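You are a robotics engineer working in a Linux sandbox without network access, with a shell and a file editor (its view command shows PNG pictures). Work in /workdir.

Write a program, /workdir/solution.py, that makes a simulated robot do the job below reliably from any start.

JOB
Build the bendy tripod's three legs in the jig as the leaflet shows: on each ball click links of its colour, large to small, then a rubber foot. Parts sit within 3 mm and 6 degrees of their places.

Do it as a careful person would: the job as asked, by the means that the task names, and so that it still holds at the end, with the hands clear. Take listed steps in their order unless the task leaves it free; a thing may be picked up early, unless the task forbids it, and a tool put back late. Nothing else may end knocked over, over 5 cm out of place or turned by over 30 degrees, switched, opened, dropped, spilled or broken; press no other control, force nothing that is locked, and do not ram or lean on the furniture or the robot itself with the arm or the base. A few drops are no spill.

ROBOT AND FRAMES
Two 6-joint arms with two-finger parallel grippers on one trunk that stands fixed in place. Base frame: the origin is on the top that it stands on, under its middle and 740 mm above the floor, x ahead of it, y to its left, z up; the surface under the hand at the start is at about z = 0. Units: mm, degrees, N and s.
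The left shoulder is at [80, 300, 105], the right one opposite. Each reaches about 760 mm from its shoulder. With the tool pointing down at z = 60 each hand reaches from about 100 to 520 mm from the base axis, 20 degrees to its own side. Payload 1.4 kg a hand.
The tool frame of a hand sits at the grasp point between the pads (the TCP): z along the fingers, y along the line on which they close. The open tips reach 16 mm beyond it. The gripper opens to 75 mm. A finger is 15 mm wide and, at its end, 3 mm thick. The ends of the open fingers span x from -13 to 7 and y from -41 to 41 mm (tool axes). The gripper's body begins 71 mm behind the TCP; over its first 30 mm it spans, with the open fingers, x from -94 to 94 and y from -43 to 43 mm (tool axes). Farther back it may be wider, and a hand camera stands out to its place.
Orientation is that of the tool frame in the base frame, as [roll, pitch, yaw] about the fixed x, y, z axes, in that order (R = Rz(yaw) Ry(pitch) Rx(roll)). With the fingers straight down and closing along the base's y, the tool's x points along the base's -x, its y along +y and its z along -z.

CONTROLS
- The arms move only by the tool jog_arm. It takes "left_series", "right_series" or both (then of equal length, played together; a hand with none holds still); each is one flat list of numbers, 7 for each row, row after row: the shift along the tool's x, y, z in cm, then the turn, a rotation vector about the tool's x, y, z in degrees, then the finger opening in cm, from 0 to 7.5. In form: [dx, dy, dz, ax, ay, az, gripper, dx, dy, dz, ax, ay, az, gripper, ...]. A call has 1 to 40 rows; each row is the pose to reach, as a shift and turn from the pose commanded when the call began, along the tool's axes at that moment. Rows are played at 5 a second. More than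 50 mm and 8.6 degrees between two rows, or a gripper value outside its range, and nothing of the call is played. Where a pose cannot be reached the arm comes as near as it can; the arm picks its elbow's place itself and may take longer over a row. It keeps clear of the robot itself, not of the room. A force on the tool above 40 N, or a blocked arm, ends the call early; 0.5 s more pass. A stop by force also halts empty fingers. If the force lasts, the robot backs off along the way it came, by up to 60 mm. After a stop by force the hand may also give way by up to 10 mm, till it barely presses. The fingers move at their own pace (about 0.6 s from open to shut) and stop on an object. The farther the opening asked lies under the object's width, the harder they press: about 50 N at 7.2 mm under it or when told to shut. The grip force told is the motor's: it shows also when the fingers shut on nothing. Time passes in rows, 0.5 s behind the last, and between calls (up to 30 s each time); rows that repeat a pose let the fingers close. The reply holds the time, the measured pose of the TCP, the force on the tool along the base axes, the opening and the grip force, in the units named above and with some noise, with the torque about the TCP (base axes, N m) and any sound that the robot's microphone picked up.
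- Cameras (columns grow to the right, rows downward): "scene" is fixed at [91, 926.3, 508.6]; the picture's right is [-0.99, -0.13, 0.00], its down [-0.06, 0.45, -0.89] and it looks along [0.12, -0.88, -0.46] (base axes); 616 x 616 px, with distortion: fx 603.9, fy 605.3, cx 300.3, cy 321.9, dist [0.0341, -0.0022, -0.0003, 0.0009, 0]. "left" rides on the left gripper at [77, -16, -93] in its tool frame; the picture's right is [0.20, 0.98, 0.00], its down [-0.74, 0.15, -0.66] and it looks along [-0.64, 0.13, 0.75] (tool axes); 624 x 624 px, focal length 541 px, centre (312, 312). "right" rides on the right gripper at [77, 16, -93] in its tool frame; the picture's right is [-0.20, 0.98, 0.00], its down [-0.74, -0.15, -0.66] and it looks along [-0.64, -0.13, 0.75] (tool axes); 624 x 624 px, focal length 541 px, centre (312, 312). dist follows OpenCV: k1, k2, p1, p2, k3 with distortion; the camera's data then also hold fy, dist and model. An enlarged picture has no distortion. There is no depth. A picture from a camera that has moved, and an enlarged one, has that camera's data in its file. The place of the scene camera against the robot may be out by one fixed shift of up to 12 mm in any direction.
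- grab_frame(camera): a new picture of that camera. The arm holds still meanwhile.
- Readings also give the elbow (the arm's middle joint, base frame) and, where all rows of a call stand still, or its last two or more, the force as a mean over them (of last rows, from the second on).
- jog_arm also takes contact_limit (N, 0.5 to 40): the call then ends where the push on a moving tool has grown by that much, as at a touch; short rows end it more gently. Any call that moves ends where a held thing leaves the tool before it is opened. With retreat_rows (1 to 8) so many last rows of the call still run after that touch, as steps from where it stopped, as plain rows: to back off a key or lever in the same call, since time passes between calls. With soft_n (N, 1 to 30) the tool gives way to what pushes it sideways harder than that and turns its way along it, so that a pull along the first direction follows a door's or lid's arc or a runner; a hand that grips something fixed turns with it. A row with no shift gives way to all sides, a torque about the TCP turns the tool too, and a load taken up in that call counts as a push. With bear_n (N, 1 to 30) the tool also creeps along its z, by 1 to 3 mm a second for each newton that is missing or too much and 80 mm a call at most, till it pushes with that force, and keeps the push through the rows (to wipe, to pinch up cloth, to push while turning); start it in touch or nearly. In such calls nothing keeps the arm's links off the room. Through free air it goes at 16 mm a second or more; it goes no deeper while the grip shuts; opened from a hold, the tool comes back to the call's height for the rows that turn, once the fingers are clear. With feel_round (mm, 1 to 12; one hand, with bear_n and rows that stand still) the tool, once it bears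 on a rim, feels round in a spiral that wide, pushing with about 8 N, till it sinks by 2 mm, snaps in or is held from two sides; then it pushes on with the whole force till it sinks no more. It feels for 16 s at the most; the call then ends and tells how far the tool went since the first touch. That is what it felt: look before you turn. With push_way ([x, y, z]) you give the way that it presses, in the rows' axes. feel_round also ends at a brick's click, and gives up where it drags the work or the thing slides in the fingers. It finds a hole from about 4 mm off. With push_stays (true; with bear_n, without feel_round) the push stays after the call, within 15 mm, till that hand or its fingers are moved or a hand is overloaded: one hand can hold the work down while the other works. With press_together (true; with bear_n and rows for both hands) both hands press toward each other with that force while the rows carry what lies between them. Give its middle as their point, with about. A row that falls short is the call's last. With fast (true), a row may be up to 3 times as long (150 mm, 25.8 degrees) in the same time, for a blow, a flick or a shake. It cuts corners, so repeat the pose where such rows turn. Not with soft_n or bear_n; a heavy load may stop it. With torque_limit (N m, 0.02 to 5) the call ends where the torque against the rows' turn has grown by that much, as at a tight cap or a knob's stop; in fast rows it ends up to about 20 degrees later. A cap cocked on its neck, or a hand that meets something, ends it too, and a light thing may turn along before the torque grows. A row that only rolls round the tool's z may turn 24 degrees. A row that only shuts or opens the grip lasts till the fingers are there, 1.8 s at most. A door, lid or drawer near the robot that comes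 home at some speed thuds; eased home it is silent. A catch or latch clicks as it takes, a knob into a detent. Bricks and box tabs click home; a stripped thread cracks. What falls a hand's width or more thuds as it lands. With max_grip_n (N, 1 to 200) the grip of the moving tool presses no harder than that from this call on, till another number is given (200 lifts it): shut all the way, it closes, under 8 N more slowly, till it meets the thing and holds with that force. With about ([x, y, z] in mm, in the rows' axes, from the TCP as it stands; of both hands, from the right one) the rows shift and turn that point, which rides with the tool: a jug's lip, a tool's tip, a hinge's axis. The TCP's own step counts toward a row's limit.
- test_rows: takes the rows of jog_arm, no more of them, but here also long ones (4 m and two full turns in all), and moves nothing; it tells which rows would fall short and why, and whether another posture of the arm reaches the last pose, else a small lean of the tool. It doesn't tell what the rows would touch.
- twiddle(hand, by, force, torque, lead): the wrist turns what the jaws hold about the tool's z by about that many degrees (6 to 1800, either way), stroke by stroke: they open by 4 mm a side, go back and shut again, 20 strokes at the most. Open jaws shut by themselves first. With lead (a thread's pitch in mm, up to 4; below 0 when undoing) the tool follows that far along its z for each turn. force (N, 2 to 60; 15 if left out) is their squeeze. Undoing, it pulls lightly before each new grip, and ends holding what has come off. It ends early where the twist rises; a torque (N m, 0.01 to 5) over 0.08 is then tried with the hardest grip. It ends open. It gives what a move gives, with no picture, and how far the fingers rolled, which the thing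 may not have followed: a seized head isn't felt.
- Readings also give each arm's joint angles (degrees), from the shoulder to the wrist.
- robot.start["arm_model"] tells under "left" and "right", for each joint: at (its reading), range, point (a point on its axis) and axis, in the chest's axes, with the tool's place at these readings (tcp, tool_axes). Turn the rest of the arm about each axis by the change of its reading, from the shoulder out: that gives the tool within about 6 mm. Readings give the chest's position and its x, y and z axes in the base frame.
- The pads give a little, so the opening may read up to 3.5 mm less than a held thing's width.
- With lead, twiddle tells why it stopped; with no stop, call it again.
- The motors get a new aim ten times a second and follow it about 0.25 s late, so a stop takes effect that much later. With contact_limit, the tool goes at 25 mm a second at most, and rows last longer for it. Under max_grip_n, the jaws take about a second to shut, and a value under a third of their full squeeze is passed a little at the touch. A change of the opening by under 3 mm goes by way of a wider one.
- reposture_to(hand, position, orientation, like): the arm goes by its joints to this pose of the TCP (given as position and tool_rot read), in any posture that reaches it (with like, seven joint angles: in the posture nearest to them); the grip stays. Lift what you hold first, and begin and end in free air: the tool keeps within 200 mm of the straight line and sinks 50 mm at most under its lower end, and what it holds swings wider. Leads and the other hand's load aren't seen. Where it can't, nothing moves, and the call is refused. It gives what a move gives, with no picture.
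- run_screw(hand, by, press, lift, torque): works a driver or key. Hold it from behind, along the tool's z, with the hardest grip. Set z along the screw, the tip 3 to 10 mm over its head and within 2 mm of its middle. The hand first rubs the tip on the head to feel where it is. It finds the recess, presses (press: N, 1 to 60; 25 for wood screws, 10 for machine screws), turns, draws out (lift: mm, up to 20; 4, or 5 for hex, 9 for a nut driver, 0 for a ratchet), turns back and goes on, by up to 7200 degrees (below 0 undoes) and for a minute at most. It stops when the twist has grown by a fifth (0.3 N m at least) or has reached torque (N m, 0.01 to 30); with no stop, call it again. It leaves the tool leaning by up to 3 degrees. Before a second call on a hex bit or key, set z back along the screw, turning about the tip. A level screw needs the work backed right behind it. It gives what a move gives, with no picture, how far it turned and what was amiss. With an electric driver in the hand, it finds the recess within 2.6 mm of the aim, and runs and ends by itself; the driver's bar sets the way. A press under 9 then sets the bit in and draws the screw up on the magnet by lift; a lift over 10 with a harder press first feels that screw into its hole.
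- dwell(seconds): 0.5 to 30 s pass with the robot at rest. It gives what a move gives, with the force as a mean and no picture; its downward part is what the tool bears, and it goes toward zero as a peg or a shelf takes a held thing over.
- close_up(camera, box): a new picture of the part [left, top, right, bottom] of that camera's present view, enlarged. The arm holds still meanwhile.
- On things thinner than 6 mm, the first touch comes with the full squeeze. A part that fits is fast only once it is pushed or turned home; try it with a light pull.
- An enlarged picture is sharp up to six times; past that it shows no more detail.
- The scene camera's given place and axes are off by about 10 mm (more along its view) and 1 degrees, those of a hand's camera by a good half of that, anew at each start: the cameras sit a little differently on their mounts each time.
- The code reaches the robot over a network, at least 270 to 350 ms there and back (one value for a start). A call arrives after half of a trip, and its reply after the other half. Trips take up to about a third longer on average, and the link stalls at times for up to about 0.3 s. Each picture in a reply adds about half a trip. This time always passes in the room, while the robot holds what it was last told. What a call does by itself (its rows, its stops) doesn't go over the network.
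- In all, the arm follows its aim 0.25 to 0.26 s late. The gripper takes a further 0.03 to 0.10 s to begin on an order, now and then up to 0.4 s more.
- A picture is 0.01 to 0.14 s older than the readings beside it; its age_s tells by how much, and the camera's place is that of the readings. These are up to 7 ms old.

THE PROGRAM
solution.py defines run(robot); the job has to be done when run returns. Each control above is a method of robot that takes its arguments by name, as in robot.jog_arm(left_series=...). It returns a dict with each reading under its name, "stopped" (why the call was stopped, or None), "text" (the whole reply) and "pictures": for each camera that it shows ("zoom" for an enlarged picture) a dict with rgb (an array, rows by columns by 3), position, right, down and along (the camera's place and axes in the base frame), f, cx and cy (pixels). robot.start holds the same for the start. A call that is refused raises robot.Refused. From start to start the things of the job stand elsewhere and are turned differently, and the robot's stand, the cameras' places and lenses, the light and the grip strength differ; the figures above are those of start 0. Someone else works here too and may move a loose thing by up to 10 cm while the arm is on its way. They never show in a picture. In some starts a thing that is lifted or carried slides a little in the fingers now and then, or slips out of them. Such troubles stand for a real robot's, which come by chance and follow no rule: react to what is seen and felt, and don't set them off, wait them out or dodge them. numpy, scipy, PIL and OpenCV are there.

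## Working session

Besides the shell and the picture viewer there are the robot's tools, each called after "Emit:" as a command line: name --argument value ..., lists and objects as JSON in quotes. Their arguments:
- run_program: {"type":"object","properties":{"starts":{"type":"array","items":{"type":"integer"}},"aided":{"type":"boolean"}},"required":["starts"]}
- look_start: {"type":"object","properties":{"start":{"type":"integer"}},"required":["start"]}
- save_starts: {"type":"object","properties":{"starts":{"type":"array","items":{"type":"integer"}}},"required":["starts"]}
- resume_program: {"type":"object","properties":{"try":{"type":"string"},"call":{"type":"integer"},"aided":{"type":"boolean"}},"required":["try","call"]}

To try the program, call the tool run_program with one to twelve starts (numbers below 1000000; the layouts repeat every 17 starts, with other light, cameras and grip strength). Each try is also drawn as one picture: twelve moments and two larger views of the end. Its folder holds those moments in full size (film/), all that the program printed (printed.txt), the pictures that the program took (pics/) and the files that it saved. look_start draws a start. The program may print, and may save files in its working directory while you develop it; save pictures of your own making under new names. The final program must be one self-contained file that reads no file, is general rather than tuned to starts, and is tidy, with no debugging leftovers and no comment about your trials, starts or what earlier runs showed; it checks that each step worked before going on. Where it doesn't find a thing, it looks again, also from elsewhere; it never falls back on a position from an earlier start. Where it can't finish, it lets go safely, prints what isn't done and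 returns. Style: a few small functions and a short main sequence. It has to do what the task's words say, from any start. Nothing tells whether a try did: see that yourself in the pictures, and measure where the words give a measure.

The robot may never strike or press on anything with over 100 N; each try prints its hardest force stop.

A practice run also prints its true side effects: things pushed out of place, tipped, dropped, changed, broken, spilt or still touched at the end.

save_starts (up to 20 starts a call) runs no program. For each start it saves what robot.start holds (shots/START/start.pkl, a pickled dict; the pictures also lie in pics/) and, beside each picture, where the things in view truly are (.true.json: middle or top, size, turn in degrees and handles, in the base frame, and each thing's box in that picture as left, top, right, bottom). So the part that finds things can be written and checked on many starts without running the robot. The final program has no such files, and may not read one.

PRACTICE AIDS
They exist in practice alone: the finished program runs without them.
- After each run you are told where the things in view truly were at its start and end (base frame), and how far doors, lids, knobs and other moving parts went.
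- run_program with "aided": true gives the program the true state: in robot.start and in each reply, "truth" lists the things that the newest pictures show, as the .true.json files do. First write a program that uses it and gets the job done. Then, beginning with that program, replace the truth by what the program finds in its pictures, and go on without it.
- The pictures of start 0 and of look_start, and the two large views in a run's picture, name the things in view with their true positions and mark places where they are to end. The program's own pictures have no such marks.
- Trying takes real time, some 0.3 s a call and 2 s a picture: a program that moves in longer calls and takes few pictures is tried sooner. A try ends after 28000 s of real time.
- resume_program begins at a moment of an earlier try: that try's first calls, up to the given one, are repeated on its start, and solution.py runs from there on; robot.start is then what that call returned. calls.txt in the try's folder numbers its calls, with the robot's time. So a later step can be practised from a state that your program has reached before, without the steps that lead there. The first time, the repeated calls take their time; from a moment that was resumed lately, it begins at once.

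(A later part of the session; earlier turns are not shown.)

```bash
cd /workdir; cat src/c_bench.py
```

```text
# ---------------------------------------------------------------- what stands on the table

Sighting = namedtuple('Sighting', 'arm read_q seen blur')
# Each piece as upright posts that enclose it: height of the top, radius.
POSTS = {'stud': [(60, 16.5), (82, 11.5)], 'large': [(27, 16.5), (55, 11)], 'medium': [(26, 14.5), (49.5, 9.5)],
         'small': [(25, 12.5), (44, 8)], 'foot': [(30, 12.5)]}
CELL, MAP_CORNER, MAP_SIZE = 4., np.array([-100., -700., 0.]), (225, 350)
MAP_POINTS = MAP_CORNER + CELL * np.stack([*np.indices(MAP_SIZE), np.zeros(MAP_SIZE)], -1)


class Mark:
    """A piece and the sightings of it. Once the piece has gone from there, the mark only serves the calibration.

    trust is 1 for what the survey saw, and less for what only single pictures have shown since.
    """

    def __init__(self, piece, sightings, trust=1.):
        self.piece, self.sightings, self.trust = piece, sightings, trust
        self.there, self.failed = True, []


def sighting(view, piece):
    """Where a camera saw a piece, in the camera's own frame; one of unknown kind is placed only roughly."""
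    seen = (middle(piece) - view.place) @ view.axes
    sideways = (.5 if piece.kind else 2.5) + .003 * seen[2]
    return Sighting(view.arm, view.read_q, seen, (sideways, sideways, seen[2] * (.025 if piece.kind else 9)))


def agree(view, expected, seen):
    """Whether a piece was seen where another is expected, as far as one picture can tell."""
    off, distance = (middle(seen) - middle(expected)) @ view.axes, np.linalg.norm(middle(seen) - view.place)
    ray = unit((middle(seen) - view.place) @ view.axes)
    return abs(off @ ray) < 10 + .08 * distance and np.linalg.norm(np.cross(off, ray)) < 9 + .015 * distance


def vacant(view, piece):
    """Whether the picture shows bare table where the piece should be."""
    pixels = view.project(middle(piece)) + view.scale(middle(piece)) * np.vstack([4 * RING, 10 * RING])
    return view.shows(pixels).all() and view.probe('table', pixels).mean() > .9


def calibrate(arms, marks):
    """Adjusts the arms' errors and the marks' places so that they best explain all sightings."""
    size = len(ERROR_SIZE)
    middles = np.array([middle(mark.piece) for mark in marks])
    rows = [[(i, *s[1:]) for i, mark in enumerate(marks) for s in mark.sightings if s.arm is arm] for arm in arms]
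    rows = [[np.array(column) for column in zip(*row)] for row in rows]

    def misfit(x):
        places = middles + np.pad(x[2 * size:].reshape(-1, 2), ((0, 0), (0, 1)))
        parts = []
        for arm, errors, row in zip(arms, x[:2 * size].reshape(2, size), rows):
            if row:
                index, read_q, seen, blur = row
                place, axes = arm.camera(read_q, errors)
                expected = np.einsum('ni,nij->nj', places[index] - place, axes)
                off = (np.c_[expected[:, :2] * seen[:, 2:] / expected[:, 2:], expected[:, 2]] - seen) / blur
                parts.append(off / (1 + (off ** 2).sum(1, keepdims=True) / 9) ** .3)
            place, axes = arm.mount(errors)
            for tip, direction in arm.fingertips:
                seen = (tip - place) @ axes
                parts.append((seen[:2] - direction * seen[2]) / .25)
            parts.append((errors - ERROR_USUAL) / ERROR_SIZE)
        return np.concatenate([part.ravel() for part in parts] + [x[2 * size:] / 100])

    x = least_squares(misfit, np.r_[arms[0].errors, arms[1].errors, np.zeros(2 * len(marks))], ftol=1e-3).x
    for arm, errors in zip(arms, x[:2 * size].reshape(2, size)):
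        arm.set_errors(errors)
    for mark, shift in zip(marks, x[2 * size:].reshape(-1, 2)):
        mark.piece = mark.piece._replace(base=mark.piece.base + [*shift, 0])


def landmarks(found, gate):
    """Groups finds (score, piece, view) of one kind and colour that lie together; the best supported come first."""
    marks = []
    while found:
        groups = [[b for b in found if b[1][:2] == a[1][:2] and np.hypot(*(a[1].base - b[1].base)[:2]) < gate]
                  for a in found]
        group = max(groups, key=lambda group: sum(score for score, _, _ in group))
        piece = group[0][1]._replace(base=np.median([p.base for _, p, _ in group], 0) * (1, 1, 0), axis=UP)
        marks.append(Mark(piece, [sighting(view, seen) for _, seen, view in group]))
        found = [b for b in found if not any(b is member for member in group)
                 and (b[1].colour != piece.colour or np.hypot(*(b[1].base - piece.base)[:2]) > 20)]
    return marks


def calibrate_roughly(arms, views):
    """Makes the patches of colour that the views show fall together on the table."""
    patches = [(view, colour, pixel) for view in views for colour, pixel, ground in blobs(view) if ground == 'table']
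    for gate in (70, 40, 20):
        for view in views:
            view.aim()
        found = [(1, Piece(None, colour, view.at_height(pixel, 16) * (1, 1, 0), UP), view) for view, colour, pixel in patches]
        calibrate(arms, [mark for mark in landmarks(found, gate) if len(mark.sightings) > 1])


def table_map(views):
    """For each cell of the table's plane: 1 where the table was seen, -1 where only something else, 0 if unseen."""
    points = MAP_POINTS.reshape(-1, 3)
    seen, bare = np.zeros((2, len(points)), bool)
    for view in views:
        pixels = view.project(points)
        shown = view.shows(pixels) & (np.linalg.norm(points - view.place, axis=1) < 900)
        seen |= shown
        bare |= shown & (view.probe('table', pixels.reshape(*MAP_SIZE, 2)).ravel() > .5)
    return (2. * bare - seen).reshape(MAP_SIZE).astype(np.float32)


def find_leaflet(ground):
    """Middle of the leaflet's lower edge and the azimuth in which it leans back."""
    offsets = CELL * (np.indices((131, 131)) - 65).transpose(1, 2, 0)
    best = -np.inf, None, None
    for azimuth in np.arange(-70., 71., 2.):
        behind, along = offsets @ heading(azimuth)[:2], abs(offsets @ heading(azimuth + 90)[:2])
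        pattern = (abs(behind) < 32) * np.where(behind < 0, along < 240, 4. * (along < 240) - 5. * (along < 210))
        score = cv2.filter2D(ground, -1, pattern.astype(np.float32), borderType=cv2.BORDER_CONSTANT)
        cell = np.unravel_index(score.argmax(), score.shape)
        best = max(best, (score[cell], MAP_POINTS[cell], azimuth), key=lambda entry: entry[0])
    return best[1:]


def head_pose(studs):
    """Centre of the head, and the azimuth of its orange stud, from two or three studs."""
    places = np.array([complex(*stud.base[:2]) for stud in studs])
    model = STUD_RADIUS * np.exp(1j * np.radians([STUD_TURN[stud.colour] for stud in studs]))
    turn = np.angle(((places - places.mean()) * (model - model.mean()).conj()).sum())
    centre = places.mean() - model.mean() * np.exp(1j * turn)
    return np.array([centre.real, centre.imag, 0]), np.degrees(turn)


def posts(piece):
    """Upright posts that enclose a piece: x, y, height of the top, radius."""
    if upright(piece):
        return [(*(piece.base + h * UP), r) for h, r in POSTS[piece.kind]]
    return [(*(piece.base + max(h - 13, 11) * piece.axis + (r + 2) * UP), r + 3) for h, r in POSTS[piece.kind]]


def beyond(*gaps):
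    """Distance to a convex body, from how far a point lies beyond each of its faces."""
    return np.sqrt(sum(np.maximum(gap, 0) ** 2 for gap in gaps))


class Bench:
    """What is known of the table: the head with what is built on it, the loose parts and the leaflet."""

    def __init__(self, robot):
        self.arms = [Arm(robot, 'left'), Arm(robot, 'right')]
        self.marks, self.studs = [], []
        self.built = dict.fromkeys(STUD_TURN, 0)
        self.ground = self.leaflet = None
        self.searches = Counter()

    @property
    def head(self):
        return head_pose([mark.piece for mark in self.studs])

    def other(self, arm):
        return self.arms[arm is self.arms[0]]

    def loose(self, kind=None, colour=None):
        return [mark for mark in self.marks if mark.there and (kind is None or mark.piece[:2] == (kind, colour))]

    def needed(self, kind, colour):
        """How many such parts the legs still lack."""
        return sum(self.built[leg] <= KINDS.index(kind) for leg in STUD_TURN if colour in (leg, 'black'))

    def likeliest(self, kind, colour):
        return sorted(self.loose(kind, colour), key=lambda mark: -mark.trust)[:self.needed(kind, colour)]

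    def accounted_for(self, kind, colour, trust=0.):
        """Whether all parts of this sort are known with that much trust."""
        return sum(mark.trust >= trust for mark in self.loose(kind, colour)) >= self.needed(kind, colour)

    def seat(self, leg, kind):
        """The piece of this kind as it is to sit on a leg."""
        centre, turn = self.head
        base = centre + STUD_RADIUS * heading(turn + STUD_TURN[leg]) + SEAT[kind] * UP
        return Piece(kind, 'black' if kind == 'foot' else leg, base, UP)

    def leg(self, leg):
        return [self.seat(leg, kind) for kind in ('stud', *KINDS[:self.built[leg]])]

    def legs(self):
        return [piece for leg in STUD_TURN for piece in self.leg(leg)]

    def fixed_distance(self, points):
        """How far points are from the jig, the leaflet, the robot's post and the arms' feet."""
        height = points[..., 2]
        (centre, turn), (edge, lean) = self.head, self.leaflet
        u, v = ((points - centre) @ heading(turn + quarter) for quarter in (0, 90))
        behind, along = ((points - edge) @ heading(lean + quarter) for quarter in (0, 90))
        return np.min([beyond(abs(u) - 53, abs(v) - 53, height - 46), beyond(np.hypot(u, v) - 49, height - 58),
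                       beyond(abs(along) - 210, .45 * height - .89 * behind, height - 265, behind - 193),
                       beyond(np.hypot(points[..., 0], points[..., 1]) - np.where(height < 85, 60, 35))], 0)

    def distance(self, points, spare=None):
        """How far points are from everything on the table, but for what stands at the place spare."""
        standing = [post for piece in self.legs() + [mark.piece for mark in self.loose()]
                    if spare is None or np.hypot(*(waist(piece) - spare)[:2]) > 12 for post in posts(piece)]
        nearest = self.fixed_distance(points)
        x, y, z = np.moveaxis(points, -1, 0).copy()
        for post_x, post_y, top, radius in standing:
            nearest = np.minimum(nearest, beyond(np.hypot(x - post_x, y - post_y) - radius, z - top))
        return nearest

    def plausible(self, piece):
        """Whether a loose part can be there."""
        spot = waist(piece) * (1, 1, 0)
        around = self.ground[np.linalg.norm(MAP_POINTS - spot, axis=2) < 30]
        return self.fixed_distance(spot) > 6 and (around > 0).any()

    def calibrate(self):
        calibrate(self.arms, [mark for mark in self.marks + self.studs if mark.sightings])

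    def take_stock(self, views):
        """Calibrates the arms on the views and finds the head, the leaflet and the parts; false if there is no head."""
        for arm, shut in itertools.product(self.arms, (True, False)):
            arm.fingertips += find_fingertips([view for view in views if view.arm is arm and (view.width < 20) == shut])
        calibrate_roughly(self.arms, views)
        marks = landmarks([(*find, view) for view in views for find in find_pieces(view.aim())], 18)
        studs = [[mark for mark in marks if mark.piece[:2] == ('stud', colour)] for colour in STUD_TURN]
        heads = [head for count in (3, 2) for some in itertools.combinations(studs, count) for head in itertools.product(*some)
                 if all(abs(np.linalg.norm(a.piece.base - b.piece.base) - 54) < 7 for a, b in itertools.combinations(head, 2))]
        if not heads:
            return False
        self.studs = list(max(heads, key=lambda head: sum(len(mark.sightings) for mark in head)))
        self.ground = table_map(views)
        self.leaflet = find_leaflet(self.ground)
        for mark in marks:
            kind, colour = mark.piece[:2]
            if kind != 'stud' and self.plausible(mark.piece) and len(self.loose(kind, colour)) < self.needed(kind, colour):
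                self.marks.append(mark)
        self.calibrate()
        self.ground = table_map([view.aim() for view in views])
        self.leaflet = find_leaflet(self.ground)
        return True

    def see_parts(self, view):
        """Brings the loose parts up to date with a view; tells whether any has been moved."""
        known = self.loose()
        for mark in known:
            mark.there = not vacant(view, mark.piece)
        sorts = {self.seat(leg, kind)[:2] for leg in STUD_TURN for kind in KINDS}
        disturbed = {sort for sort in sorts if not self.accounted_for(*sort, trust=1)}
        for score, piece in find_pieces(view.hide(self.legs()), disturbed):
            distance = np.linalg.norm(piece.base - view.place)
            if piece.kind == 'stud' or not self.needed(*piece[:2]) or not self.plausible(piece):
                continue
            near = [mark for mark in self.loose() if mark.piece.colour == piece.colour and agree(view, mark.piece, piece)]
            same = [mark for mark in near if mark.piece.kind == piece.kind and mark.piece.axis @ piece.axis > .94]
            trust = score - distance / 3000
            if same:
                same[0].sightings.append(sighting(view, piece))
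                same[0].trust = max(same[0].trust, trust)
            elif score > .72 and distance < 700 and all(mark.trust < trust for mark in near):
                for mark in near:
                    mark.there = False
                self.marks.append(Mark(settled(piece), [sighting(view, piece)], trust))
        return self.loose() != known
```

```bash
cd /workdir; cat src/d_plan.py
```

```text
# ---------------------------------------------------------------- planning

Approach = namedtuple('Approach', 'cost azimuth away')
TILTS = (-40, -32, -22, -12, 0, 12, 17, 22, 27, 32, 38, 45)
PICK_SLACK, RELEASE_SLACK = 18, 11          # how much wider than a part the fingers open
GRIP = np.array([-1., 0., 11.])             # where a part's waist sits between the fingers
HOVER = 32                                  # height over its seat at which a part is lined up
SELF_RIGHTING = 24                          # a part let go with less lean than this falls onto its base


def hand_spheres(arm, opening, held):
    """The hand, and what it holds, as rows of x, y, z and radius in the tool's frame."""
    fingers = [(x, sign * (opening / 2 + y), z, 0) for z, back, thick in FINGER for sign in (-1, 1)
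               for y, count in ((0, 2), (thick, 2 + int((6 - back) / 12))) for x in np.linspace(back, 6, count)]
    body = [(x, y, -83, 14) for x in np.linspace(-82, -5, 5) for y in (-29, -10, 10, 29)]
    motor = [(-44, 0, z, 31) for z in (-110, -140, -170, -195)]
    camera = np.linspace((89, -18 * arm.sign, -105, 19), (-15, 0, -128, 6), 7)
    load = [(*(held.base + h * held.axis), WIDTH[held.kind] / 2) for h in (12, 30)] if held else []
    return np.array([*fingers, *body, *motor, *camera, *load], float)


def link_spheres(q, joints):
    """Centres of spheres of radius 42 that enclose the arm's links, from the shoulder out."""
    shoulder, elbow, wrist, cross = joints
    motor = cross + 65 * unit(np.cross(cross - wrist, heading(q[..., 0] - 90)))
    return np.moveaxis([*np.linspace(shoulder, elbow, 7), *np.linspace(elbow, wrist, 7), cross, motor], 0, -2)


def own_clearance(arm, q, opening):
    """How much farther than the robot insists on the hand stays from the foot, shoulder and upper arm that carry it."""
    tcp, axes, (shoulder, elbow, _, _) = forward(arm.foot, arm.reading_at(q))
    spheres = np.array([(81, -19 * arm.sign, -110, 16), (-31, 0, -171, 60)]
                       + [(-3, sign * (opening / 2 + y), z, 10) for sign in (-1, 1) for y, z in ((30, -62), (15, -5))])
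    hand = tcp[:, None] + spheres[:, :3] @ axes.transpose(0, 2, 1)
    own = np.concatenate([np.linspace(shoulder, arm.foot + 20 * UP, 4), np.linspace(shoulder, elbow, 12)[1:]])
    gaps = np.linalg.norm(hand - own[:, :, None], axis=3) - np.r_[50, [43] * 14][:, None, None]
    return gaps.min(0) - spheres[:, 3]


def clearance(bench, arm, q, opening, held=None, spare=None, floor=-99):
    """For rows of joint angles, how near the arm comes to the things, to the other, parked arm and to itself."""
    tcp, axes, joints = forward(arm.base, q)
    spheres = hand_spheres(arm, opening, held)
    hand, radius = tcp[:, None] + spheres[:, :3] @ axes.transpose(0, 2, 1), spheres[:, 3]
    links, height = link_spheres(q, joints), hand[..., 2] - radius
    other = bench.other(arm)
    other_tcp, _, other_joints = forward(other.base, other.parked)
    others = np.vstack([link_spheres(other.parked, other_joints), np.linspace(other_tcp, other_joints[3], 4),
                        other.foot + np.outer((20, 70), UP)])
    gaps = [bench.distance(hand, spare) - radius, bench.distance(links) - 42, height - floor,
            height[:, spheres[:, 2] < -40], own_clearance(arm, q, opening) + 1,
            np.linalg.norm(np.hstack([hand[:, ::4], links])[:, :, None] - others, axis=3).min(2) - 85]
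    return np.hstack(gaps).min(1)


def approach(bench, arm, point, tilt, opening, azimuths=None):
    """The best azimuth and way out for fingers round a waist at this point; its cost is infinite if there is none."""
    best, raised = Approach(np.inf, None, None), point[2] > 50
    straight = azimuth_of(point - arm.base)
    azimuths = straight + np.arange(-105, 106, 7.5) if azimuths is None else azimuths
    axes = leaning(azimuths, tilt)
    for rank, away in enumerate((-68 * axes[:, :, 2], 30 * UP - 44 * heading(azimuths))[:1 + raised]):
        stops = (point - axes @ GRIP)[:, None] + np.stack([0 * away, away / 4, away / 2, away,
                                                           0 * away + (HOVER if raised else 20) * UP], 1)
        q = inverse(arm.base, stops, axes[:, None])
        leeway = arm.leeway(q).min(1)
        usable = np.flatnonzero(leeway > 0)
        if len(usable):
            room = clearance(bench, arm, q[usable].reshape(-1, 6), opening, spare=point).reshape(-1, 5).min(1)
            lens = stops[usable, 4] + axes[usable] @ arm.given_mount[0]
            sight = bench.distance(np.linspace(lens, point - 6 * UP, 16)[:-2], point).min(0)
            cost = (np.where(room < 3, np.inf, (np.maximum(15 - room, 0) / 4) ** 2) + np.maximum(12 - sight, 0) / 4
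                    + np.maximum(4 - leeway[usable], 0) / 2 + (wrapped(azimuths[usable] - straight) / 50) ** 2 + rank / 2)
            if cost.min() < best.cost:
                best = Approach(cost.min(), azimuths[usable[cost.argmin()]], away[usable[cost.argmin()]])
    return best


def taking(bench, arm, piece, tilt):
    """A part on its side is taken along its axis, or a little askew."""
    opening = WIDTH[piece.kind] + PICK_SLACK
    if not on_its_side(piece):
        return approach(bench, arm, waist(piece), tilt, opening)
    square, askew = (approach(bench, arm, waist(piece), tilt, opening, azimuth_of(piece.axis) + np.array(turns))
                     for turns in ([0, 180], [-18, 18, 162, 198]))
    return square if square.cost <= askew.cost + 4 else askew._replace(cost=askew.cost + 4)


def leaving(bench, arm, piece, tilt, azimuths=None):
    return approach(bench, arm, waist(piece), tilt, WIDTH[piece.kind] + RELEASE_SLACK, azimuths)


def grip_tilt(held):
    """The tool's tilt at which a held piece stands upright."""
    return np.degrees(np.arctan2(-held.axis[0], -held.axis[2]))


def grasped(piece, azimuth, tilt):
    """The piece in the frame of a tool that has taken it with this azimuth and tilt."""
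    axis = unit(piece.axis @ leaning(azimuth, tilt) * (1, 0, 1))
    return piece._replace(base=GRIP - WAIST * axis, axis=axis)


def release_tilt(held):
    """The tool's tilt for putting a held piece down: so that it stands if that can be done, else so that it lies."""
    tilt = grip_tilt(held)
    nearest = np.clip(tilt, TILTS[0], TILTS[-1])
    return nearest if abs(tilt - nearest) < SELF_RIGHTING else np.clip(tilt - 95 * np.sign(tilt), TILTS[0], TILTS[-1])


def ways_to_take(bench, marks, arms, tilts=TILTS):
    """The cost of taking each marked part with each arm and tilt; a moderate lean is best, for one that stands."""
    costs = {}
    for way in itertools.product(marks, arms, tilts):
        mark, arm, tilt = way
        plan = taking(bench, arm, mark.piece, tilt)
        if plan.cost < np.inf:
            held = grasped(mark.piece, plan.azimuth, tilt)
            awkward = abs(tilt - 22) / 12 if upright(mark.piece) else abs(grip_tilt(held) - release_tilt(held)) / 5
            costs[way] = plan.cost + awkward + 8 * mark.failed.count((arm, tilt))
    return costs


def put_on_table(held, spot, azimuth):
    """A held piece as it comes to rest when let go over a spot."""
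    lean = grip_tilt(held) - release_tilt(held)
    return resting(held, spot, UP) if abs(lean) < SELF_RIGHTING else lying(held, spot, azimuth + 180 * (lean < 0))


def free_spot(bench, arm, taker, next_tilt):
    """A roomy place for the held piece, and the approach to it, so that the taker can go on with the next tilt.

    A piece that cannot be stood up yet is laid so that it can at the next go.
    """
    held, tilt = arm.held, release_tilt(arm.held)
    stands = abs(grip_tilt(held) - tilt) < SELF_RIGHTING
    taker, next_tilt = (taker, next_tilt) if stands else (arm, TILTS[-1])
    bare = cv2.distanceTransform((bench.ground > 0).astype(np.uint8), cv2.DIST_L2, 5) * CELL
    spots = MAP_POINTS[::6, ::6][bare[::6, ::6] > 35]
    spots = spots[bench.distance(spots) > 45]
    merit = np.minimum(bench.distance(spots), 90) - .03 * np.linalg.norm(spots - arm.pose[0], axis=1)
    for each, lean in ((arm, tilt), (taker, next_tilt)):
        merit -= .4 * np.maximum(abs(np.linalg.norm(spots - each.base, axis=1) - 275 - 2.2 * lean) - 60, 0)
    options = []
    for rank, spot in enumerate(spots[np.argsort(-merit)[:80]]):
        if options and min(options)[0] < rank / 4:
            break
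        for azimuths in [None] if stands else azimuth_of(spot - arm.base) + np.array([[-95], [-60], [0], [60], [95]]):
            plan = leaving(bench, arm, put_on_table(held, spot, 0), tilt, azimuths)
            if plan.cost < np.inf:
                onward = ways_to_take(bench, [Mark(put_on_table(held, spot, plan.azimuth), [])], [taker], [next_tilt])
                options.append((plan.cost + min(onward.values(), default=40) + rank / 10, len(options), spot, plan))
    if not options:
        raise Setback(f'there is no free place for the {name(held)}')
    return min(options)[2:]


def route(bench, arm, goal):
    """Joint angles to pass through on the way to the goal, well clear of everything."""
    def room(q):
        return clearance(bench, arm, q, max(arm.width, arm.opening), arm.held, floor=42)

    azimuth, radius, height = np.array(list(itertools.product(range(-100, 101, 20), (150, 220, 300, 380), (110, 175, 240))), float).T
    nodes = inverse(arm.base, arm.base + radius[:, None] * heading(azimuth) + height[:, None] * UP, leaning(azimuth, 25))
    nodes = nodes[arm.leeway(nodes) > 0]
    nodes = np.vstack([arm.q, goal, nodes[room(nodes) > 25]])
    tcps = forward(arm.base, nodes)[0]
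    length = np.linalg.norm(tcps - tcps[:, None], axis=2) + np.linalg.norm(nodes - nodes[:, None], axis=2) + 60
    cost, known, least = length.copy(), set(), min(4, room(nodes[:2]).min() - 1)
    while True:
        previous = dijkstra(cost, indices=0, return_predecessors=True)[1]
        if previous[1] < 0:
            raise Setback(f'the {arm.side} arm finds no free way')
        path = [1]
        while path[0] != 0:
            path.insert(0, previous[path[0]])
        unknown = set(zip(path, path[1:])) - known
        if not unknown:
            return nodes[path[1:]]
        for a, b in unknown:
            gaps = room(np.linspace(nodes[a], nodes[b], int(length[a, b] / 18)))
            cost[a, b] *= np.inf if gaps.min() < least else 1 + .04 * np.mean(np.maximum(25 - gaps, 0) ** 2)
        known |= unknown
```

```bash
cd /workdir; cat src/e_steps.py
```

```text
# ---------------------------------------------------------------- the steps

# Postures of the left arm in which its camera looks down from high up: opening, base joint angles, other joints.
SWEEPS = ((0., (50, 10, -30, -70), (-37, 93, 79, -16, -108)),
          (75., (-46, -11, 29, 69, 104), (-36, 95, 81, -43, -105)),
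          (75., (95, 50, 5, -40), (-40, 110, 80, -35, -105)))


def sweep(arm, offset):
    """Views of the table from above, taken by a parked arm; an offset puts them that far between the usual ones."""
    views = []
    for opening, swings, posture in SWEEPS:
        arm.opening = opening
        for swing in np.interp(np.arange(len(swings)) + offset % 1, range(len(swings)), swings):
            arm.swing_to(arm.mirrored((swing, *posture)))
            views.append(arm.look())
    arm.swing_to(arm.mirrored((45, *SWEEPS[1][2])))
    arm.swing_to(arm.parked)
    return views


def survey(bench):
    for arm in bench.arms:
        arm.slide_to(arm.foot + 180 * heading(arm.q[0]) + 225 * UP, leaning(arm.q[0], 22), pace=1)
        arm.swing_to(arm.parked)
    views = []
    for offset in (0, .5):
        views += [view for arm in bench.arms for view in sweep(arm, offset)]
        if bench.take_stock(views):
            return
    raise Setback("the tripod's head was not found")


def park(bench, arm):
    if abs(arm.q - arm.parked).max() > 8:
        for q in route(bench, arm, arm.parked):
            arm.swing_to(q)


def travel(bench, arm, tcp, axes):
    """Brings the tool to a pose in free air, with the other arm parked."""
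    park(bench, bench.other(arm))
    for q in route(bench, arm, arm.joints_for(tcp, axes)):
        arm.swing_to(q)
    if np.linalg.norm(arm.pose[0] - tcp) > 5:
        arm.slide_to(tcp, axes)


def search(bench, piece):
    """Looks over the table again, from other places than before, for a part that is not where it was."""
    bench.searches[piece[:2]] += 1
    arms = sorted(bench.arms, key=lambda arm: -abs(arm.q - arm.parked).max())
    for arm in arms:
        park(bench, arm)
    for arm in arms:
        for view in sweep(arm, .37 * bench.searches.total()):
            bench.see_parts(view)
        if bench.accounted_for(*piece[:2], trust=.7):
            return


def measure_part(bench, view, mark, near, search):
    """The marked part, fitted anew near a known pose."""
    others = bench.legs() + [other.piece for other in bench.loose() if other is not mark]
    view = view.aim().hide(in_front(view, near, others))
    (piece,), (support,), (shown,) = fit(view, [near], freedom(near, search, search / 2), search)
    if shown < .3 or support < .6 or filled(view, piece) < .4:
        mark.there = False
        raise Setback(f'the {name(near)} has gone from its place')
    return piece


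def measure_held(arm, view):
    """Brings the pose of the held part up to date; it is taken to have turned only if that fits clearly better."""
    hand, colour = view.from_tool(), arm.held.colour
    shaded = arm.held._replace(colour=colour.replace('white', 'grey'))
    (held,), (support,), _ = fit(hand, [shaded], (2, 1, 2, 1, .4, 1), search=3, play=1.5)
    if support < .85:
        guesses = [carried(shaded, GRIP - turn @ GRIP - sunk * shaded.axis, turn) for sunk in (0, 12)
                   for turn in turned(np.outer((0, -10, 10, -22, 22, -35, 35), (0, 1, 0)))]
        slid = max((fit(hand, [guess], (5, 1, 5, 1, 4, 1), search=8) for guess in guesses), key=lambda found: found.support)
        if slid.support[0] > support + .1:
            held = slid.pieces[0]
    arm.held = held._replace(colour=colour)


def measure_legs(bench, view, search):
    """Fits all that is built as one body; returns the piece, its support and its shown share by leg and kind."""
    found = fit(view, bench.legs(), (search, search, search / 2, .5, .5, 1), search)
    if np.dot(found.support, found.shown) < .55 * max(sum(found.shown), .6):
        raise Setback('the legs do not show as they should')
    keys = [(leg, piece.kind) for leg in STUD_TURN for piece in bench.leg(leg)]
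    return dict(zip(keys, zip(*found)))


def pick(bench, mark, arm, tilt):
    """Takes a part by its waist and lifts it."""
    piece, opening = mark.piece, WIDTH[mark.piece.kind] + PICK_SLACK
    plan = taking(bench, arm, piece, tilt)
    axes = leaning(plan.azimuth, tilt)
    tcp, arm.opening = waist(piece) - axes @ GRIP, opening
    travel(bench, arm, tcp + plan.away, axes)
    view = arm.look()
    if bench.see_parts(view):
        raise Setback('a part has been moved')
    bench.calibrate()
    mark.failed.append((arm, tilt))
    try:
        for share, search, within in ((.3, 10, 2.5), (0, 4, 1.5)):
            piece = measure_part(bench, view if share else arm.look(), mark, piece, search)
            if on_its_side(piece):
                axes = leaning(plan.azimuth + wrapped(azimuth_of(piece.axis) - azimuth_of(mark.piece.axis)), tilt)
            tcp = waist(piece) - axes @ GRIP
            if share and np.linalg.norm(arm.pose[0] - tcp - plan.away) > 5:
                arm.slide_to(tcp + plan.away, axes)
            arm.slide_to(tcp + share * plan.away, axes, within)
        here, now = arm.pose
        arm.set_fingers(0)
        mark.there = False
        if abs(arm.width - WIDTH[piece.kind]) > 2:
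            arm.set_fingers(opening)
            raise Setback(f'the fingers did not close on the {name(piece)}')
        arm.held = piece._replace(base=(piece.base - here) @ now * (1, 0, 1), axis=unit(piece.axis @ now * (1, 0, 1)))
        arm.slide_to(tcp + 12 * UP, axes)
    finally:
        arm.slide_to(tcp + plan.away + 5 * UP, axes)
        if not arm.held:
            bench.see_parts(arm.look())
    measure_held(arm, arm.look())


def press(arm, tcp, limit):
    """Lowers the tool over tcp till a snap, or till the command leads the tool by limit; then eases off."""
    start, sent, lead = arm.pose[0], np.zeros(3), np.zeros(3)
    while not arm.heard('snap') and lead[2] > -limit and arm.pose[0][2] > tcp[2] - 8:
        step = np.r_[(tcp - arm.pose[0])[:2] * (.7 if lead[2] > -4 else .3), -3]
        arm.nudge(step)
        sent += step
        lead = sent - (arm.pose[0] - start)
    arm.nudge(max(-lead[2] - 2, 0) * UP)


def let_go(arm, away):
    tcp, axes = arm.pose
    width, arm.held = WIDTH[arm.held.kind], None
    arm.set_fingers(width + RELEASE_SLACK)
    arm.slide_to(tcp + away, axes)


def set_down(bench, arm, taker, next_tilt):
    """Leaves the held part on the table, upright if the grip allows."""
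    (spot, plan), tilt = free_spot(bench, arm, taker, next_tilt), release_tilt(arm.held)
    axes = leaning(plan.azimuth, tilt)
    travel(bench, arm, spot + 20 * UP - axes @ GRIP + plan.away, axes)
    measure_held(arm, arm.look())
    hanging = carried(arm.held, np.zeros(3), axes)
    tcp = spot - waist(hanging) * (1, 1, 0) - lowest(hanging) * UP
    arm.slide_to(tcp + 20 * UP, axes)
    arm.slide_to(tcp + 7 * UP, axes, 2)
    arm.sounds.clear()
    press(arm, tcp, 6)
    bench.marks.append(Mark(put_on_table(arm.held, spot, plan.azimuth), [], trust=0.))
    let_go(arm, plan.away)


def holding(held, base, azimuth, axis=UP):
    """The tool pose, turned to the azimuth, that brings a held piece's base to a place and its axis nearly upright."""
    axes = leaning(azimuth, grip_tilt(held))
    axes = turned(np.degrees(np.cross(axes @ held.axis, axis))) @ axes
    return base - axes @ held.base, axes


def joining_pose(bench, arm, leg, azimuth, search):
    """The tool pose that seats the held part on a leg, from one picture that shows both."""
    view, under = arm.look(), bench.leg(leg)[-1].kind
    measure_held(arm, view)
    view = view.hide([carried(arm.held, *arm.pose)])
    found = measure_legs(bench, view, search)
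    below = found[leg, under][0]
    view = view.hide(in_front(view, below, [piece for piece, _, _ in found.values()]))
    (below,), (support,), (shown,) = fit(view, [below], (.7, .7, .3, .4, .4, .4), play=1.5)
    if support < .45 and shown > .3:
        raise Setback(f'the ball for the {name(arm.held)} does not show')
    return holding(arm.held, below.base + (SEAT[arm.held.kind] - SEAT[under]) * below.axis, azimuth, below.axis)


def click_on(bench, arm, leg):
    """Lines the held part up with the ball on top of a leg, presses it on and lets go."""
    seat, under = bench.seat(leg, arm.held.kind), bench.leg(leg)[-1].kind
    plan = leaving(bench, arm, seat, grip_tilt(arm.held))
    if plan.cost == np.inf:
        raise Setback(f'the {arm.side} arm cannot bring the {name(seat)} to its ball')
    tcp, axes = holding(arm.held, seat.base, plan.azimuth)
    travel(bench, arm, tcp + HOVER * UP, axes)
    arm.sounds.clear()
    try:
        for search, gap in ((12, 12), (3, 2.5)):
            tcp, axes = joining_pose(bench, arm, leg, plan.azimuth, search)
            arm.slide_to(tcp + (SEAT[under] + sum(BALL[under]) - SEAT[seat.kind] + gap) * UP, axes, 1.5)
        press(arm, tcp, 36)
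    finally:
        if arm.held and arm.heard('snap'):
            bench.built[leg] += 1
            let_go(arm, plan.away)
        else:
            arm.slide_to(tcp + HOVER * UP, axes)
    if arm.held:
        raise Setback(f'the {name(seat)} did not snap on')
    check_legs(bench, arm.look())


def check_legs(bench, view):
    """Makes sure that the top piece of each leg is there, and lets the sight of the head refine the calibration."""
    found = measure_legs(bench, view, 6)
    for mark in bench.studs:
        mark.sightings.append(sighting(view, found[mark.piece.colour, 'stud'][0]))
    bench.calibrate()
    for leg in STUD_TURN:
        piece, support, shown = found[leg, bench.leg(leg)[-1].kind]
        if bench.built[leg] and shown > .5 and support < .3:
            bench.built[leg] -= 1
            raise Setback(f'the {name(piece)} is not on its leg')


def add_piece(bench, leg):
    """One go at the next piece of a leg: mounts it, or moves it or what stands in its way to a better place."""
    seat = bench.seat(leg, KINDS[bench.built[leg]])
    puts = {(arm, tilt): leaving(bench, arm, seat, tilt).cost for arm in bench.arms for tilt in TILTS}
    best_put = min(puts, key=lambda way: puts[way] + abs(way[1] - 22) / 12)
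    for arm in bench.arms:
        if arm.held:
            set_down(bench, arm, *best_put)
    if not bench.accounted_for(*seat[:2]) and bench.searches[seat[:2]] < 4:
        search(bench, seat)
    wanted = bench.likeliest(*seat[:2])
    if not wanted:
        raise Setback(f'the {name(seat)} was not found')
    takes = ways_to_take(bench, wanted, bench.arms)
    direct = {way: cost + puts[way[1:]] for way, cost in takes.items() if upright(way[0].piece)}
    if direct and min(direct.values()) < min(takes.values()) + puts[best_put] + 9:
        mark, arm, tilt = min(direct, key=direct.get)
        pick(bench, mark, arm, tilt)
        click_on(bench, arm, leg)
        return
    around = [mark for mark in bench.loose() if np.linalg.norm(mark.piece.base - wanted[0].piece.base) < 130]
    takes = takes or ways_to_take(bench, around, bench.arms)
    if not takes or puts[best_put] == np.inf:
        raise Setback(f'the {name(seat)} is out of reach')
    mark, arm, tilt = min(takes, key=takes.get)
    pick(bench, mark, arm, tilt)
    set_down(bench, arm, *best_put)


def build(bench):
    """Builds level by level, as the leaflet does, and the legs farthest from the arms first."""
    order = sorted(STUD_TURN, key=lambda leg: -min(np.linalg.norm(bench.seat(leg, 'stud').base - arm.base)
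                                                   for arm in bench.arms))
    goes = Counter()
    while todo := [leg for leg in order if bench.built[leg] < len(KINDS) and goes[leg, bench.built[leg]] < 12]:
        if sum(arm.stops for arm in bench.arms) > 2:
            raise Setback('the arms keep running into something')
        leg = min(todo, key=bench.built.get)
        goes[leg, bench.built[leg]] += 1
        attempt(add_piece, bench, leg)


def clear_away(bench, arm):
    if arm.held:
        set_down(bench, arm, arm, 22)
    park(bench, arm)


def attempt(step, *arguments):
    """Runs a step and tells whether it worked."""
    try:
        step(*arguments)
    except Setback as setback:
        print(f'Setback: {setback}.')
        return False
    return True


def run(robot):
    bench = Bench(robot)
    if attempt(survey, bench):
        attempt(build, bench)
        for arm in bench.arms:
            attempt(clear_away, bench, arm)
    missing = [f'{kind} of the {leg} leg' for leg, count in bench.built.items() for kind in KINDS[count:]]
    print('Not done: ' + ', '.join(missing) + '.' if missing else 'All three legs are built.')
```

```bash
cd /workdir; cat dev/hook.py; echo ------; cat dev/drop.py; echo -----; cat dev/off.py; echo -----; cat dev/ov.py; echo ----; cat dev/mk.sh dev/all.sh; ls runs | tail -20; ls runs/023_start48; df -h . | tail -1
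```

```text
# ======================= dev hook (not part of the final program)
import pickle as _pk, time as _time, traceback as _tb
np.set_printoptions(precision=1, suppress=True, linewidth=220)
_dbg = open('dbg.txt', 'w'); _LOG = []; _FITS = []
def dbg(*a): print(len(_LOG) - 1, *a, file=_dbg, flush=True)
class _Proxy:
    def __init__(s, robot):
        s.robot = robot; s.start = robot.start; s.Refused = robot.Refused; _LOG.append(('start', {}, s.strip(robot.start)))
    def strip(s, r):
        r = dict(r); r['pictures'] = {k: {a: b for a, b in p.items() if a != 'rgb'} for k, p in (r.get('pictures') or {}).items()}; return r
    def __getattr__(s, n):
        def call(**k):
            r = getattr(s.robot, n)(**k); _LOG.append((n, k, s.strip(r)))
            snd = [l for l in r['text'].splitlines() if l.startswith('heard')]
            if snd or r.get('stopped'): dbg('   !!', r.get('stopped'), snd)
            return r
        return call
_run = run
def run(robot):
    t = _time.process_time()
    try: _run(_Proxy(robot))
    except Exception: dbg(_tb.format_exc()); raise
    finally:
        _pk.dump((_LOG, _FITS), open('log.pkl', 'wb')); dbg('mem', __import__('resource').getrusage(0).ru_maxrss // 1024, 'cpu', round(_time.process_time() - t), 'clock', [r['clock'] for _, _, r in _LOG if 'clock' in r][-1])
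def _truth():
    for n, k, r in _LOG[::-1]:
        if r.get('truth') is not None and n in ('grab_frame', 'start'): return r['truth']
    return []
def _near(piece):
    c = [t for t in _truth() if t['name'] == name(piece)]
    return min(c, key=lambda t: np.linalg.norm(np.array(t['centre']) - middle(piece))) if c else None
_tag = [None]
def _wrap(n, before=None, after=None, tag=False):
    if n not in globals(): return
    f = globals()[n]
    def w(*a, **k):
        if before: before(*a, **k)
        old = _tag[0]
        if tag: _tag[0] = n
        try: r = f(*a, **k)
        except Setback as e: dbg('  SETBACK in', n, e, _sup() if n.startswith('meas') else ''); raise
        finally: _tag[0] = old
        if after: after(r, *a, **k)
        return r
    globals()[n] = w
_vi = View.__init__
def _init(s, *a): _vi(s, *a); s.index = len(_LOG) - 1
View.__init__ = _init
_last = [None]
def _fit_after(r, view, *a, **k):
    _last[0] = r
    if _tag[0]: _FITS.append((_tag[0], view.index, view.place, view.axes, [tuple(p) for p in r.pieces], r.support, r.shown))
_wrap('fit', after=_fit_after)
def _sup(): return ' '.join(f'{s:.2f}/{h:.2f}' for s, h in zip(_last[0].support, _last[0].shown))
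def _m(r, *a, **k):
    p = _last[0].pieces[0]; t = _near(p)
    dbg('  measure', r is not None, p.base, _sup(), t and p.base[:2] - t['centre'][:2])
_wrap('measure_part', after=_m, tag=True)
def _mh(r, arm, *a, **k):
    h = arm.held; w = carried(h, *arm.pose); t = _near(w)
    dbg('  held', h.base, f'tilt {np.degrees(np.arctan2(-h.axis[0], -h.axis[2])):.1f} side {np.degrees(h.axis[1]):.1f}', _sup(), 'w', round(arm.width, 1), 'world', w.base, np.degrees(w.axis[:2]), t and (t['centre'], t.get('tilt')))
_wrap('measure_held', after=_mh, tag=True)
def _ml(r, *a, **k):
    dbg('  legs', _sup(), _last[0].pieces[0].base, np.degrees(_last[0].pieces[0].axis[:2]), [(t['centre'], t.get('tilt')) for t in map(_near, [p for p in _last[0].pieces if p.kind != 'stud']) if t][-3:])
_wrap('measure_legs', after=_ml, tag=True)
_wrap('pick', before=lambda b, mark, arm, tilt, *a, **k: dbg('PICK', name(mark.piece), mark.piece.base, '' if upright(mark.piece) else mark.piece.axis, arm.side, tilt, 'clock', [r['clock'] for _, _, r in _LOG if 'clock' in r][-1]))
_wrap('click_on', before=lambda b, arm, leg: dbg('CLICK', leg))
_wrap('free_spot', after=lambda r, b, arm, *a: dbg('DOWN', r, 'tilt', grip_tilt(arm.held), release_tilt(arm.held)))
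_wrap('search', before=lambda *a: dbg('SEARCH', a[1][:2]), after=lambda r, b, p: dbg('  found', [(m.piece.base, m.piece.axis, round(m.trust, 2)) for m in b.loose(*p[:2])], 'others', [(name(m.piece), m.piece.base, round(m.trust, 2)) for m in b.loose() if m.trust < 1 and m.piece[:2] != p[:2]]))
_wrap('survey', after=lambda r, b: dbg('survey', b.head, b.leaflet, len(b.marks), *[a.errors for a in b.arms]))
_wrap('joining_pose', after=lambda r, b, arm, *a: dbg('  below', _sup(), 'off', arm.pose[0] - r[0], rotvec_of(r[1] @ arm.pose[1].T)), tag=True)
_pi = [0]
def _pb(arm, tcp, *a): _pi[0] = len(_LOG); dbg('  press from', arm.pose[0] - tcp)
def _pa(r, arm, tcp, *a):
    J = [x[2] for x in _LOG[_pi[0] - 8:] if x[0] == 'jog_arm']; J = J[-(len(_LOG) - _pi[0]) - 1:]; s = arm.side
    dbg('  press', arm.heard('snap'), 'end', arm.pose[0] - tcp, 'z', np.array([j[s + '_position'][2] - J[0][s + '_position'][2] for j in J[1:]]), 'fz', np.array([j[s + '_wrist_force'][2] for j in J]).round().astype(int))
_wrap('press', before=_pb, after=_pa)
------


# ======================= dev: staged slips
_drop_rng = np.random.default_rng(); _play = Arm.play; _drops = [0]
def _slippy(s, rows):
    if s.held and _drops[0] < 4 and s.pose[0][2] > 60 and np.abs(rows[-1][:3]).max() > 20 and _drop_rng.random() < .13:
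        _drops[0] += 1; dbg('STAGED SLIP', name(s.held), s.pose[0])
        s.robot.jog_arm(**{s.side + '_series': [0, 0, 0, 0, 0, 0, 5.] * 5}); s.robot.jog_arm(**{s.side + '_series': [0, 0, 0, 0, 0, 0, 0.] * 3})
    return _play(s, rows)
Arm.play = _slippy
-----
"""offline helpers: load a run's log with pictures"""
import pickle, glob, cv2, numpy as np, types, sys, time
def load(run):
    L, F = pickle.load(open(run + '/log.pkl', 'rb'))
    files = {}
    for f in sorted(glob.glob(run + '/pics/*.png'), key=lambda f: int(f.split('/')[-1].split('_')[0])): files.setdefault(f.split('_')[-1][:-4], []).append(f)
    for n, k, r in L:
        for cam, p in r['pictures'].items():
            if files.get(cam): p['file'] = files[cam].pop(0)
    return L, F
def pic(p):
    p = dict(p); p['rgb'] = cv2.imread(p['file'])[..., ::-1].copy(); return p
def src(*names):
    g = {}
    for n in names: exec(compile(open('/workdir/src/' + n + '.py').read(), n, 'exec'), g)
    return g
def truth(L, upto=None):
    T = {}
    for n, k, r in L[:upto]:
        for t in r.get('truth') or []: T.setdefault((t['name'], tuple(t['centre'])), t)
    return list(T.values())
def views(g, L, upto=None):
    robot = types.SimpleNamespace(start=L[0][2]); arms = [g['Arm'](robot, s) for s in ('left', 'right')]; V = []
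    for n, k, r in L[1:upto]:
        if n == 'grab_frame':
            a = arms[k['camera'] == 'right']; rr = {'pictures': {a.side: pic(r['pictures'][a.side])}}
            robot.grab_frame = lambda camera: rr; V.append(a.look())
        elif 'clock' in r:
            for a in arms: a.note(r)
    return arms, V
def draw(g, v, pieces, gamma=.7, im=None, col=(0, 255, 0)):
    if im is None: im = ((v.layer('image')[..., ::-1] / 255) ** gamma * 255).astype(np.uint8).copy()
    for pts, n, _ in g['visible_outlines'](v, pieces):
        for u in v.project(pts): cv2.circle(im, tuple(np.round(u * 16).astype(int)), 10, col, -1, cv2.LINE_AA, 4)
    return im
def mont(ims, n, size=None, out='/workdir/pics/a.png'):
    if size: ims = [cv2.resize(i, (size, size), interpolation=cv2.INTER_AREA) for i in ims]
    ims = list(ims)
    while len(ims) % n: ims.append(np.zeros_like(ims[0]))
    cv2.imwrite(out, np.vstack([np.hstack(ims[i:i + n]) for i in range(0, len(ims), n)]))
np.set_printoptions(precision=1, suppress=True, linewidth=220)
class Replay:
    """views of a run with the camera places that the run used"""
    def __init__(s, g, run):
        s.g = g; s.L, s.F = load(run); s.robot = types.SimpleNamespace(start=s.L[0][2]); s.arms = {k: g['Arm'](s.robot, k) for k in ('left', 'right')}
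        for k in s.arms: s.raw(next(i for i, x in enumerate(s.L) if x[0] == 'grab_frame' and x[1]['camera'] == k))
    def raw(s, i):
        a = s.arms[s.L[i][1]['camera']]; a.note(next(x[2] for x in s.L[i::-1] if 'clock' in x[2] and 'left_position' in x[2]))
        rr = {'pictures': {a.side: pic(s.L[i][2]['pictures'][a.side])}}; s.robot.grab_frame = lambda camera: rr
        return a.look()
    def view(s, f):
        v = s.raw(f[1]); v = v.from_tool() if f[0] == 'measure_held' else v; v.place, v.axes = f[2], f[3]
        return v, [s.g['Piece'](*p) for p in f[4]]
-----
"""overlay: python3 dev/ov.py run ncols size idx[:x0,y0,w] ..."""
import sys; sys.path.insert(0,'/workdir/dev'); from off import *
g=src('a_head','b_vision'); run=sys.argv[1]; L,F=load(run); n=int(sys.argv[2]); size=int(sys.argv[3]); ims=[]
for spec in sys.argv[4:]:
    i=int(spec.split(':')[0]); box=list(map(int,spec.split(':')[1].split(','))) if ':' in spec else (0,0,624)
    p=pic(list(L[i][2]['pictures'].values())[0]); k=size/box[2]
    im=((p['rgb'][box[1]:box[1]+box[2],box[0]:box[0]+box[2],::-1]/255.)**.65*255).astype(np.uint8); im=cv2.resize(im,(size,size),interpolation=cv2.INTER_CUBIC if k>1 else cv2.INTER_AREA)
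    last={}
    for f in F:
        if f[1]==i and (f[0] not in last or f[0]!='measure_held' or f[5][0]>=last[f[0]][5][0]-.03): last[f[0]]=f
    for tag,_,place,axes,pieces,sup,shown in last.values():
        v=g['View'].__new__(g['View']); v.place,v.axes,v.focal,v.centre=place,axes,p['f'],np.array([p['cx'],p['cy']])-.5; v.blind=np.zeros((624,624),np.uint8)
        for pts,_,_ in g['visible_outlines'](v,[g['Piece'](*x) for x in pieces]):
            for u in (v.project(pts)+.5-box[:2])*k-.5: cv2.circle(im,tuple(np.round(u*16).astype(int)),12,(0,255,255) if 'held' in tag else (0,255,0),-1,cv2.LINE_AA,4)
    cv2.putText(im,str(i),(3,16),0,.55,(0,255,255),1); ims.append(im)
mont(ims,n)
----
cd /workdir; cat "$@" > solution.py; python3 -m py_compile solution.py
cd /workdir; sh dev/mk.sh src/[a-z]_*.py dev/hook.py
021_start22
021_start23
021_start25
021_start26
021_start30
021_start31
021_start33
021_start38
022_start40
022_start41
022_start42
022_start43
022_start44
022_start45
023_start43
023_start46
023_start47
023_start48
023_start49
023_start50
calls.txt
dbg.txt
film
film.png
log.pkl
pics
printed.txt
solution.py
/dev/vda        252G  3.5G   78G   5% /
```

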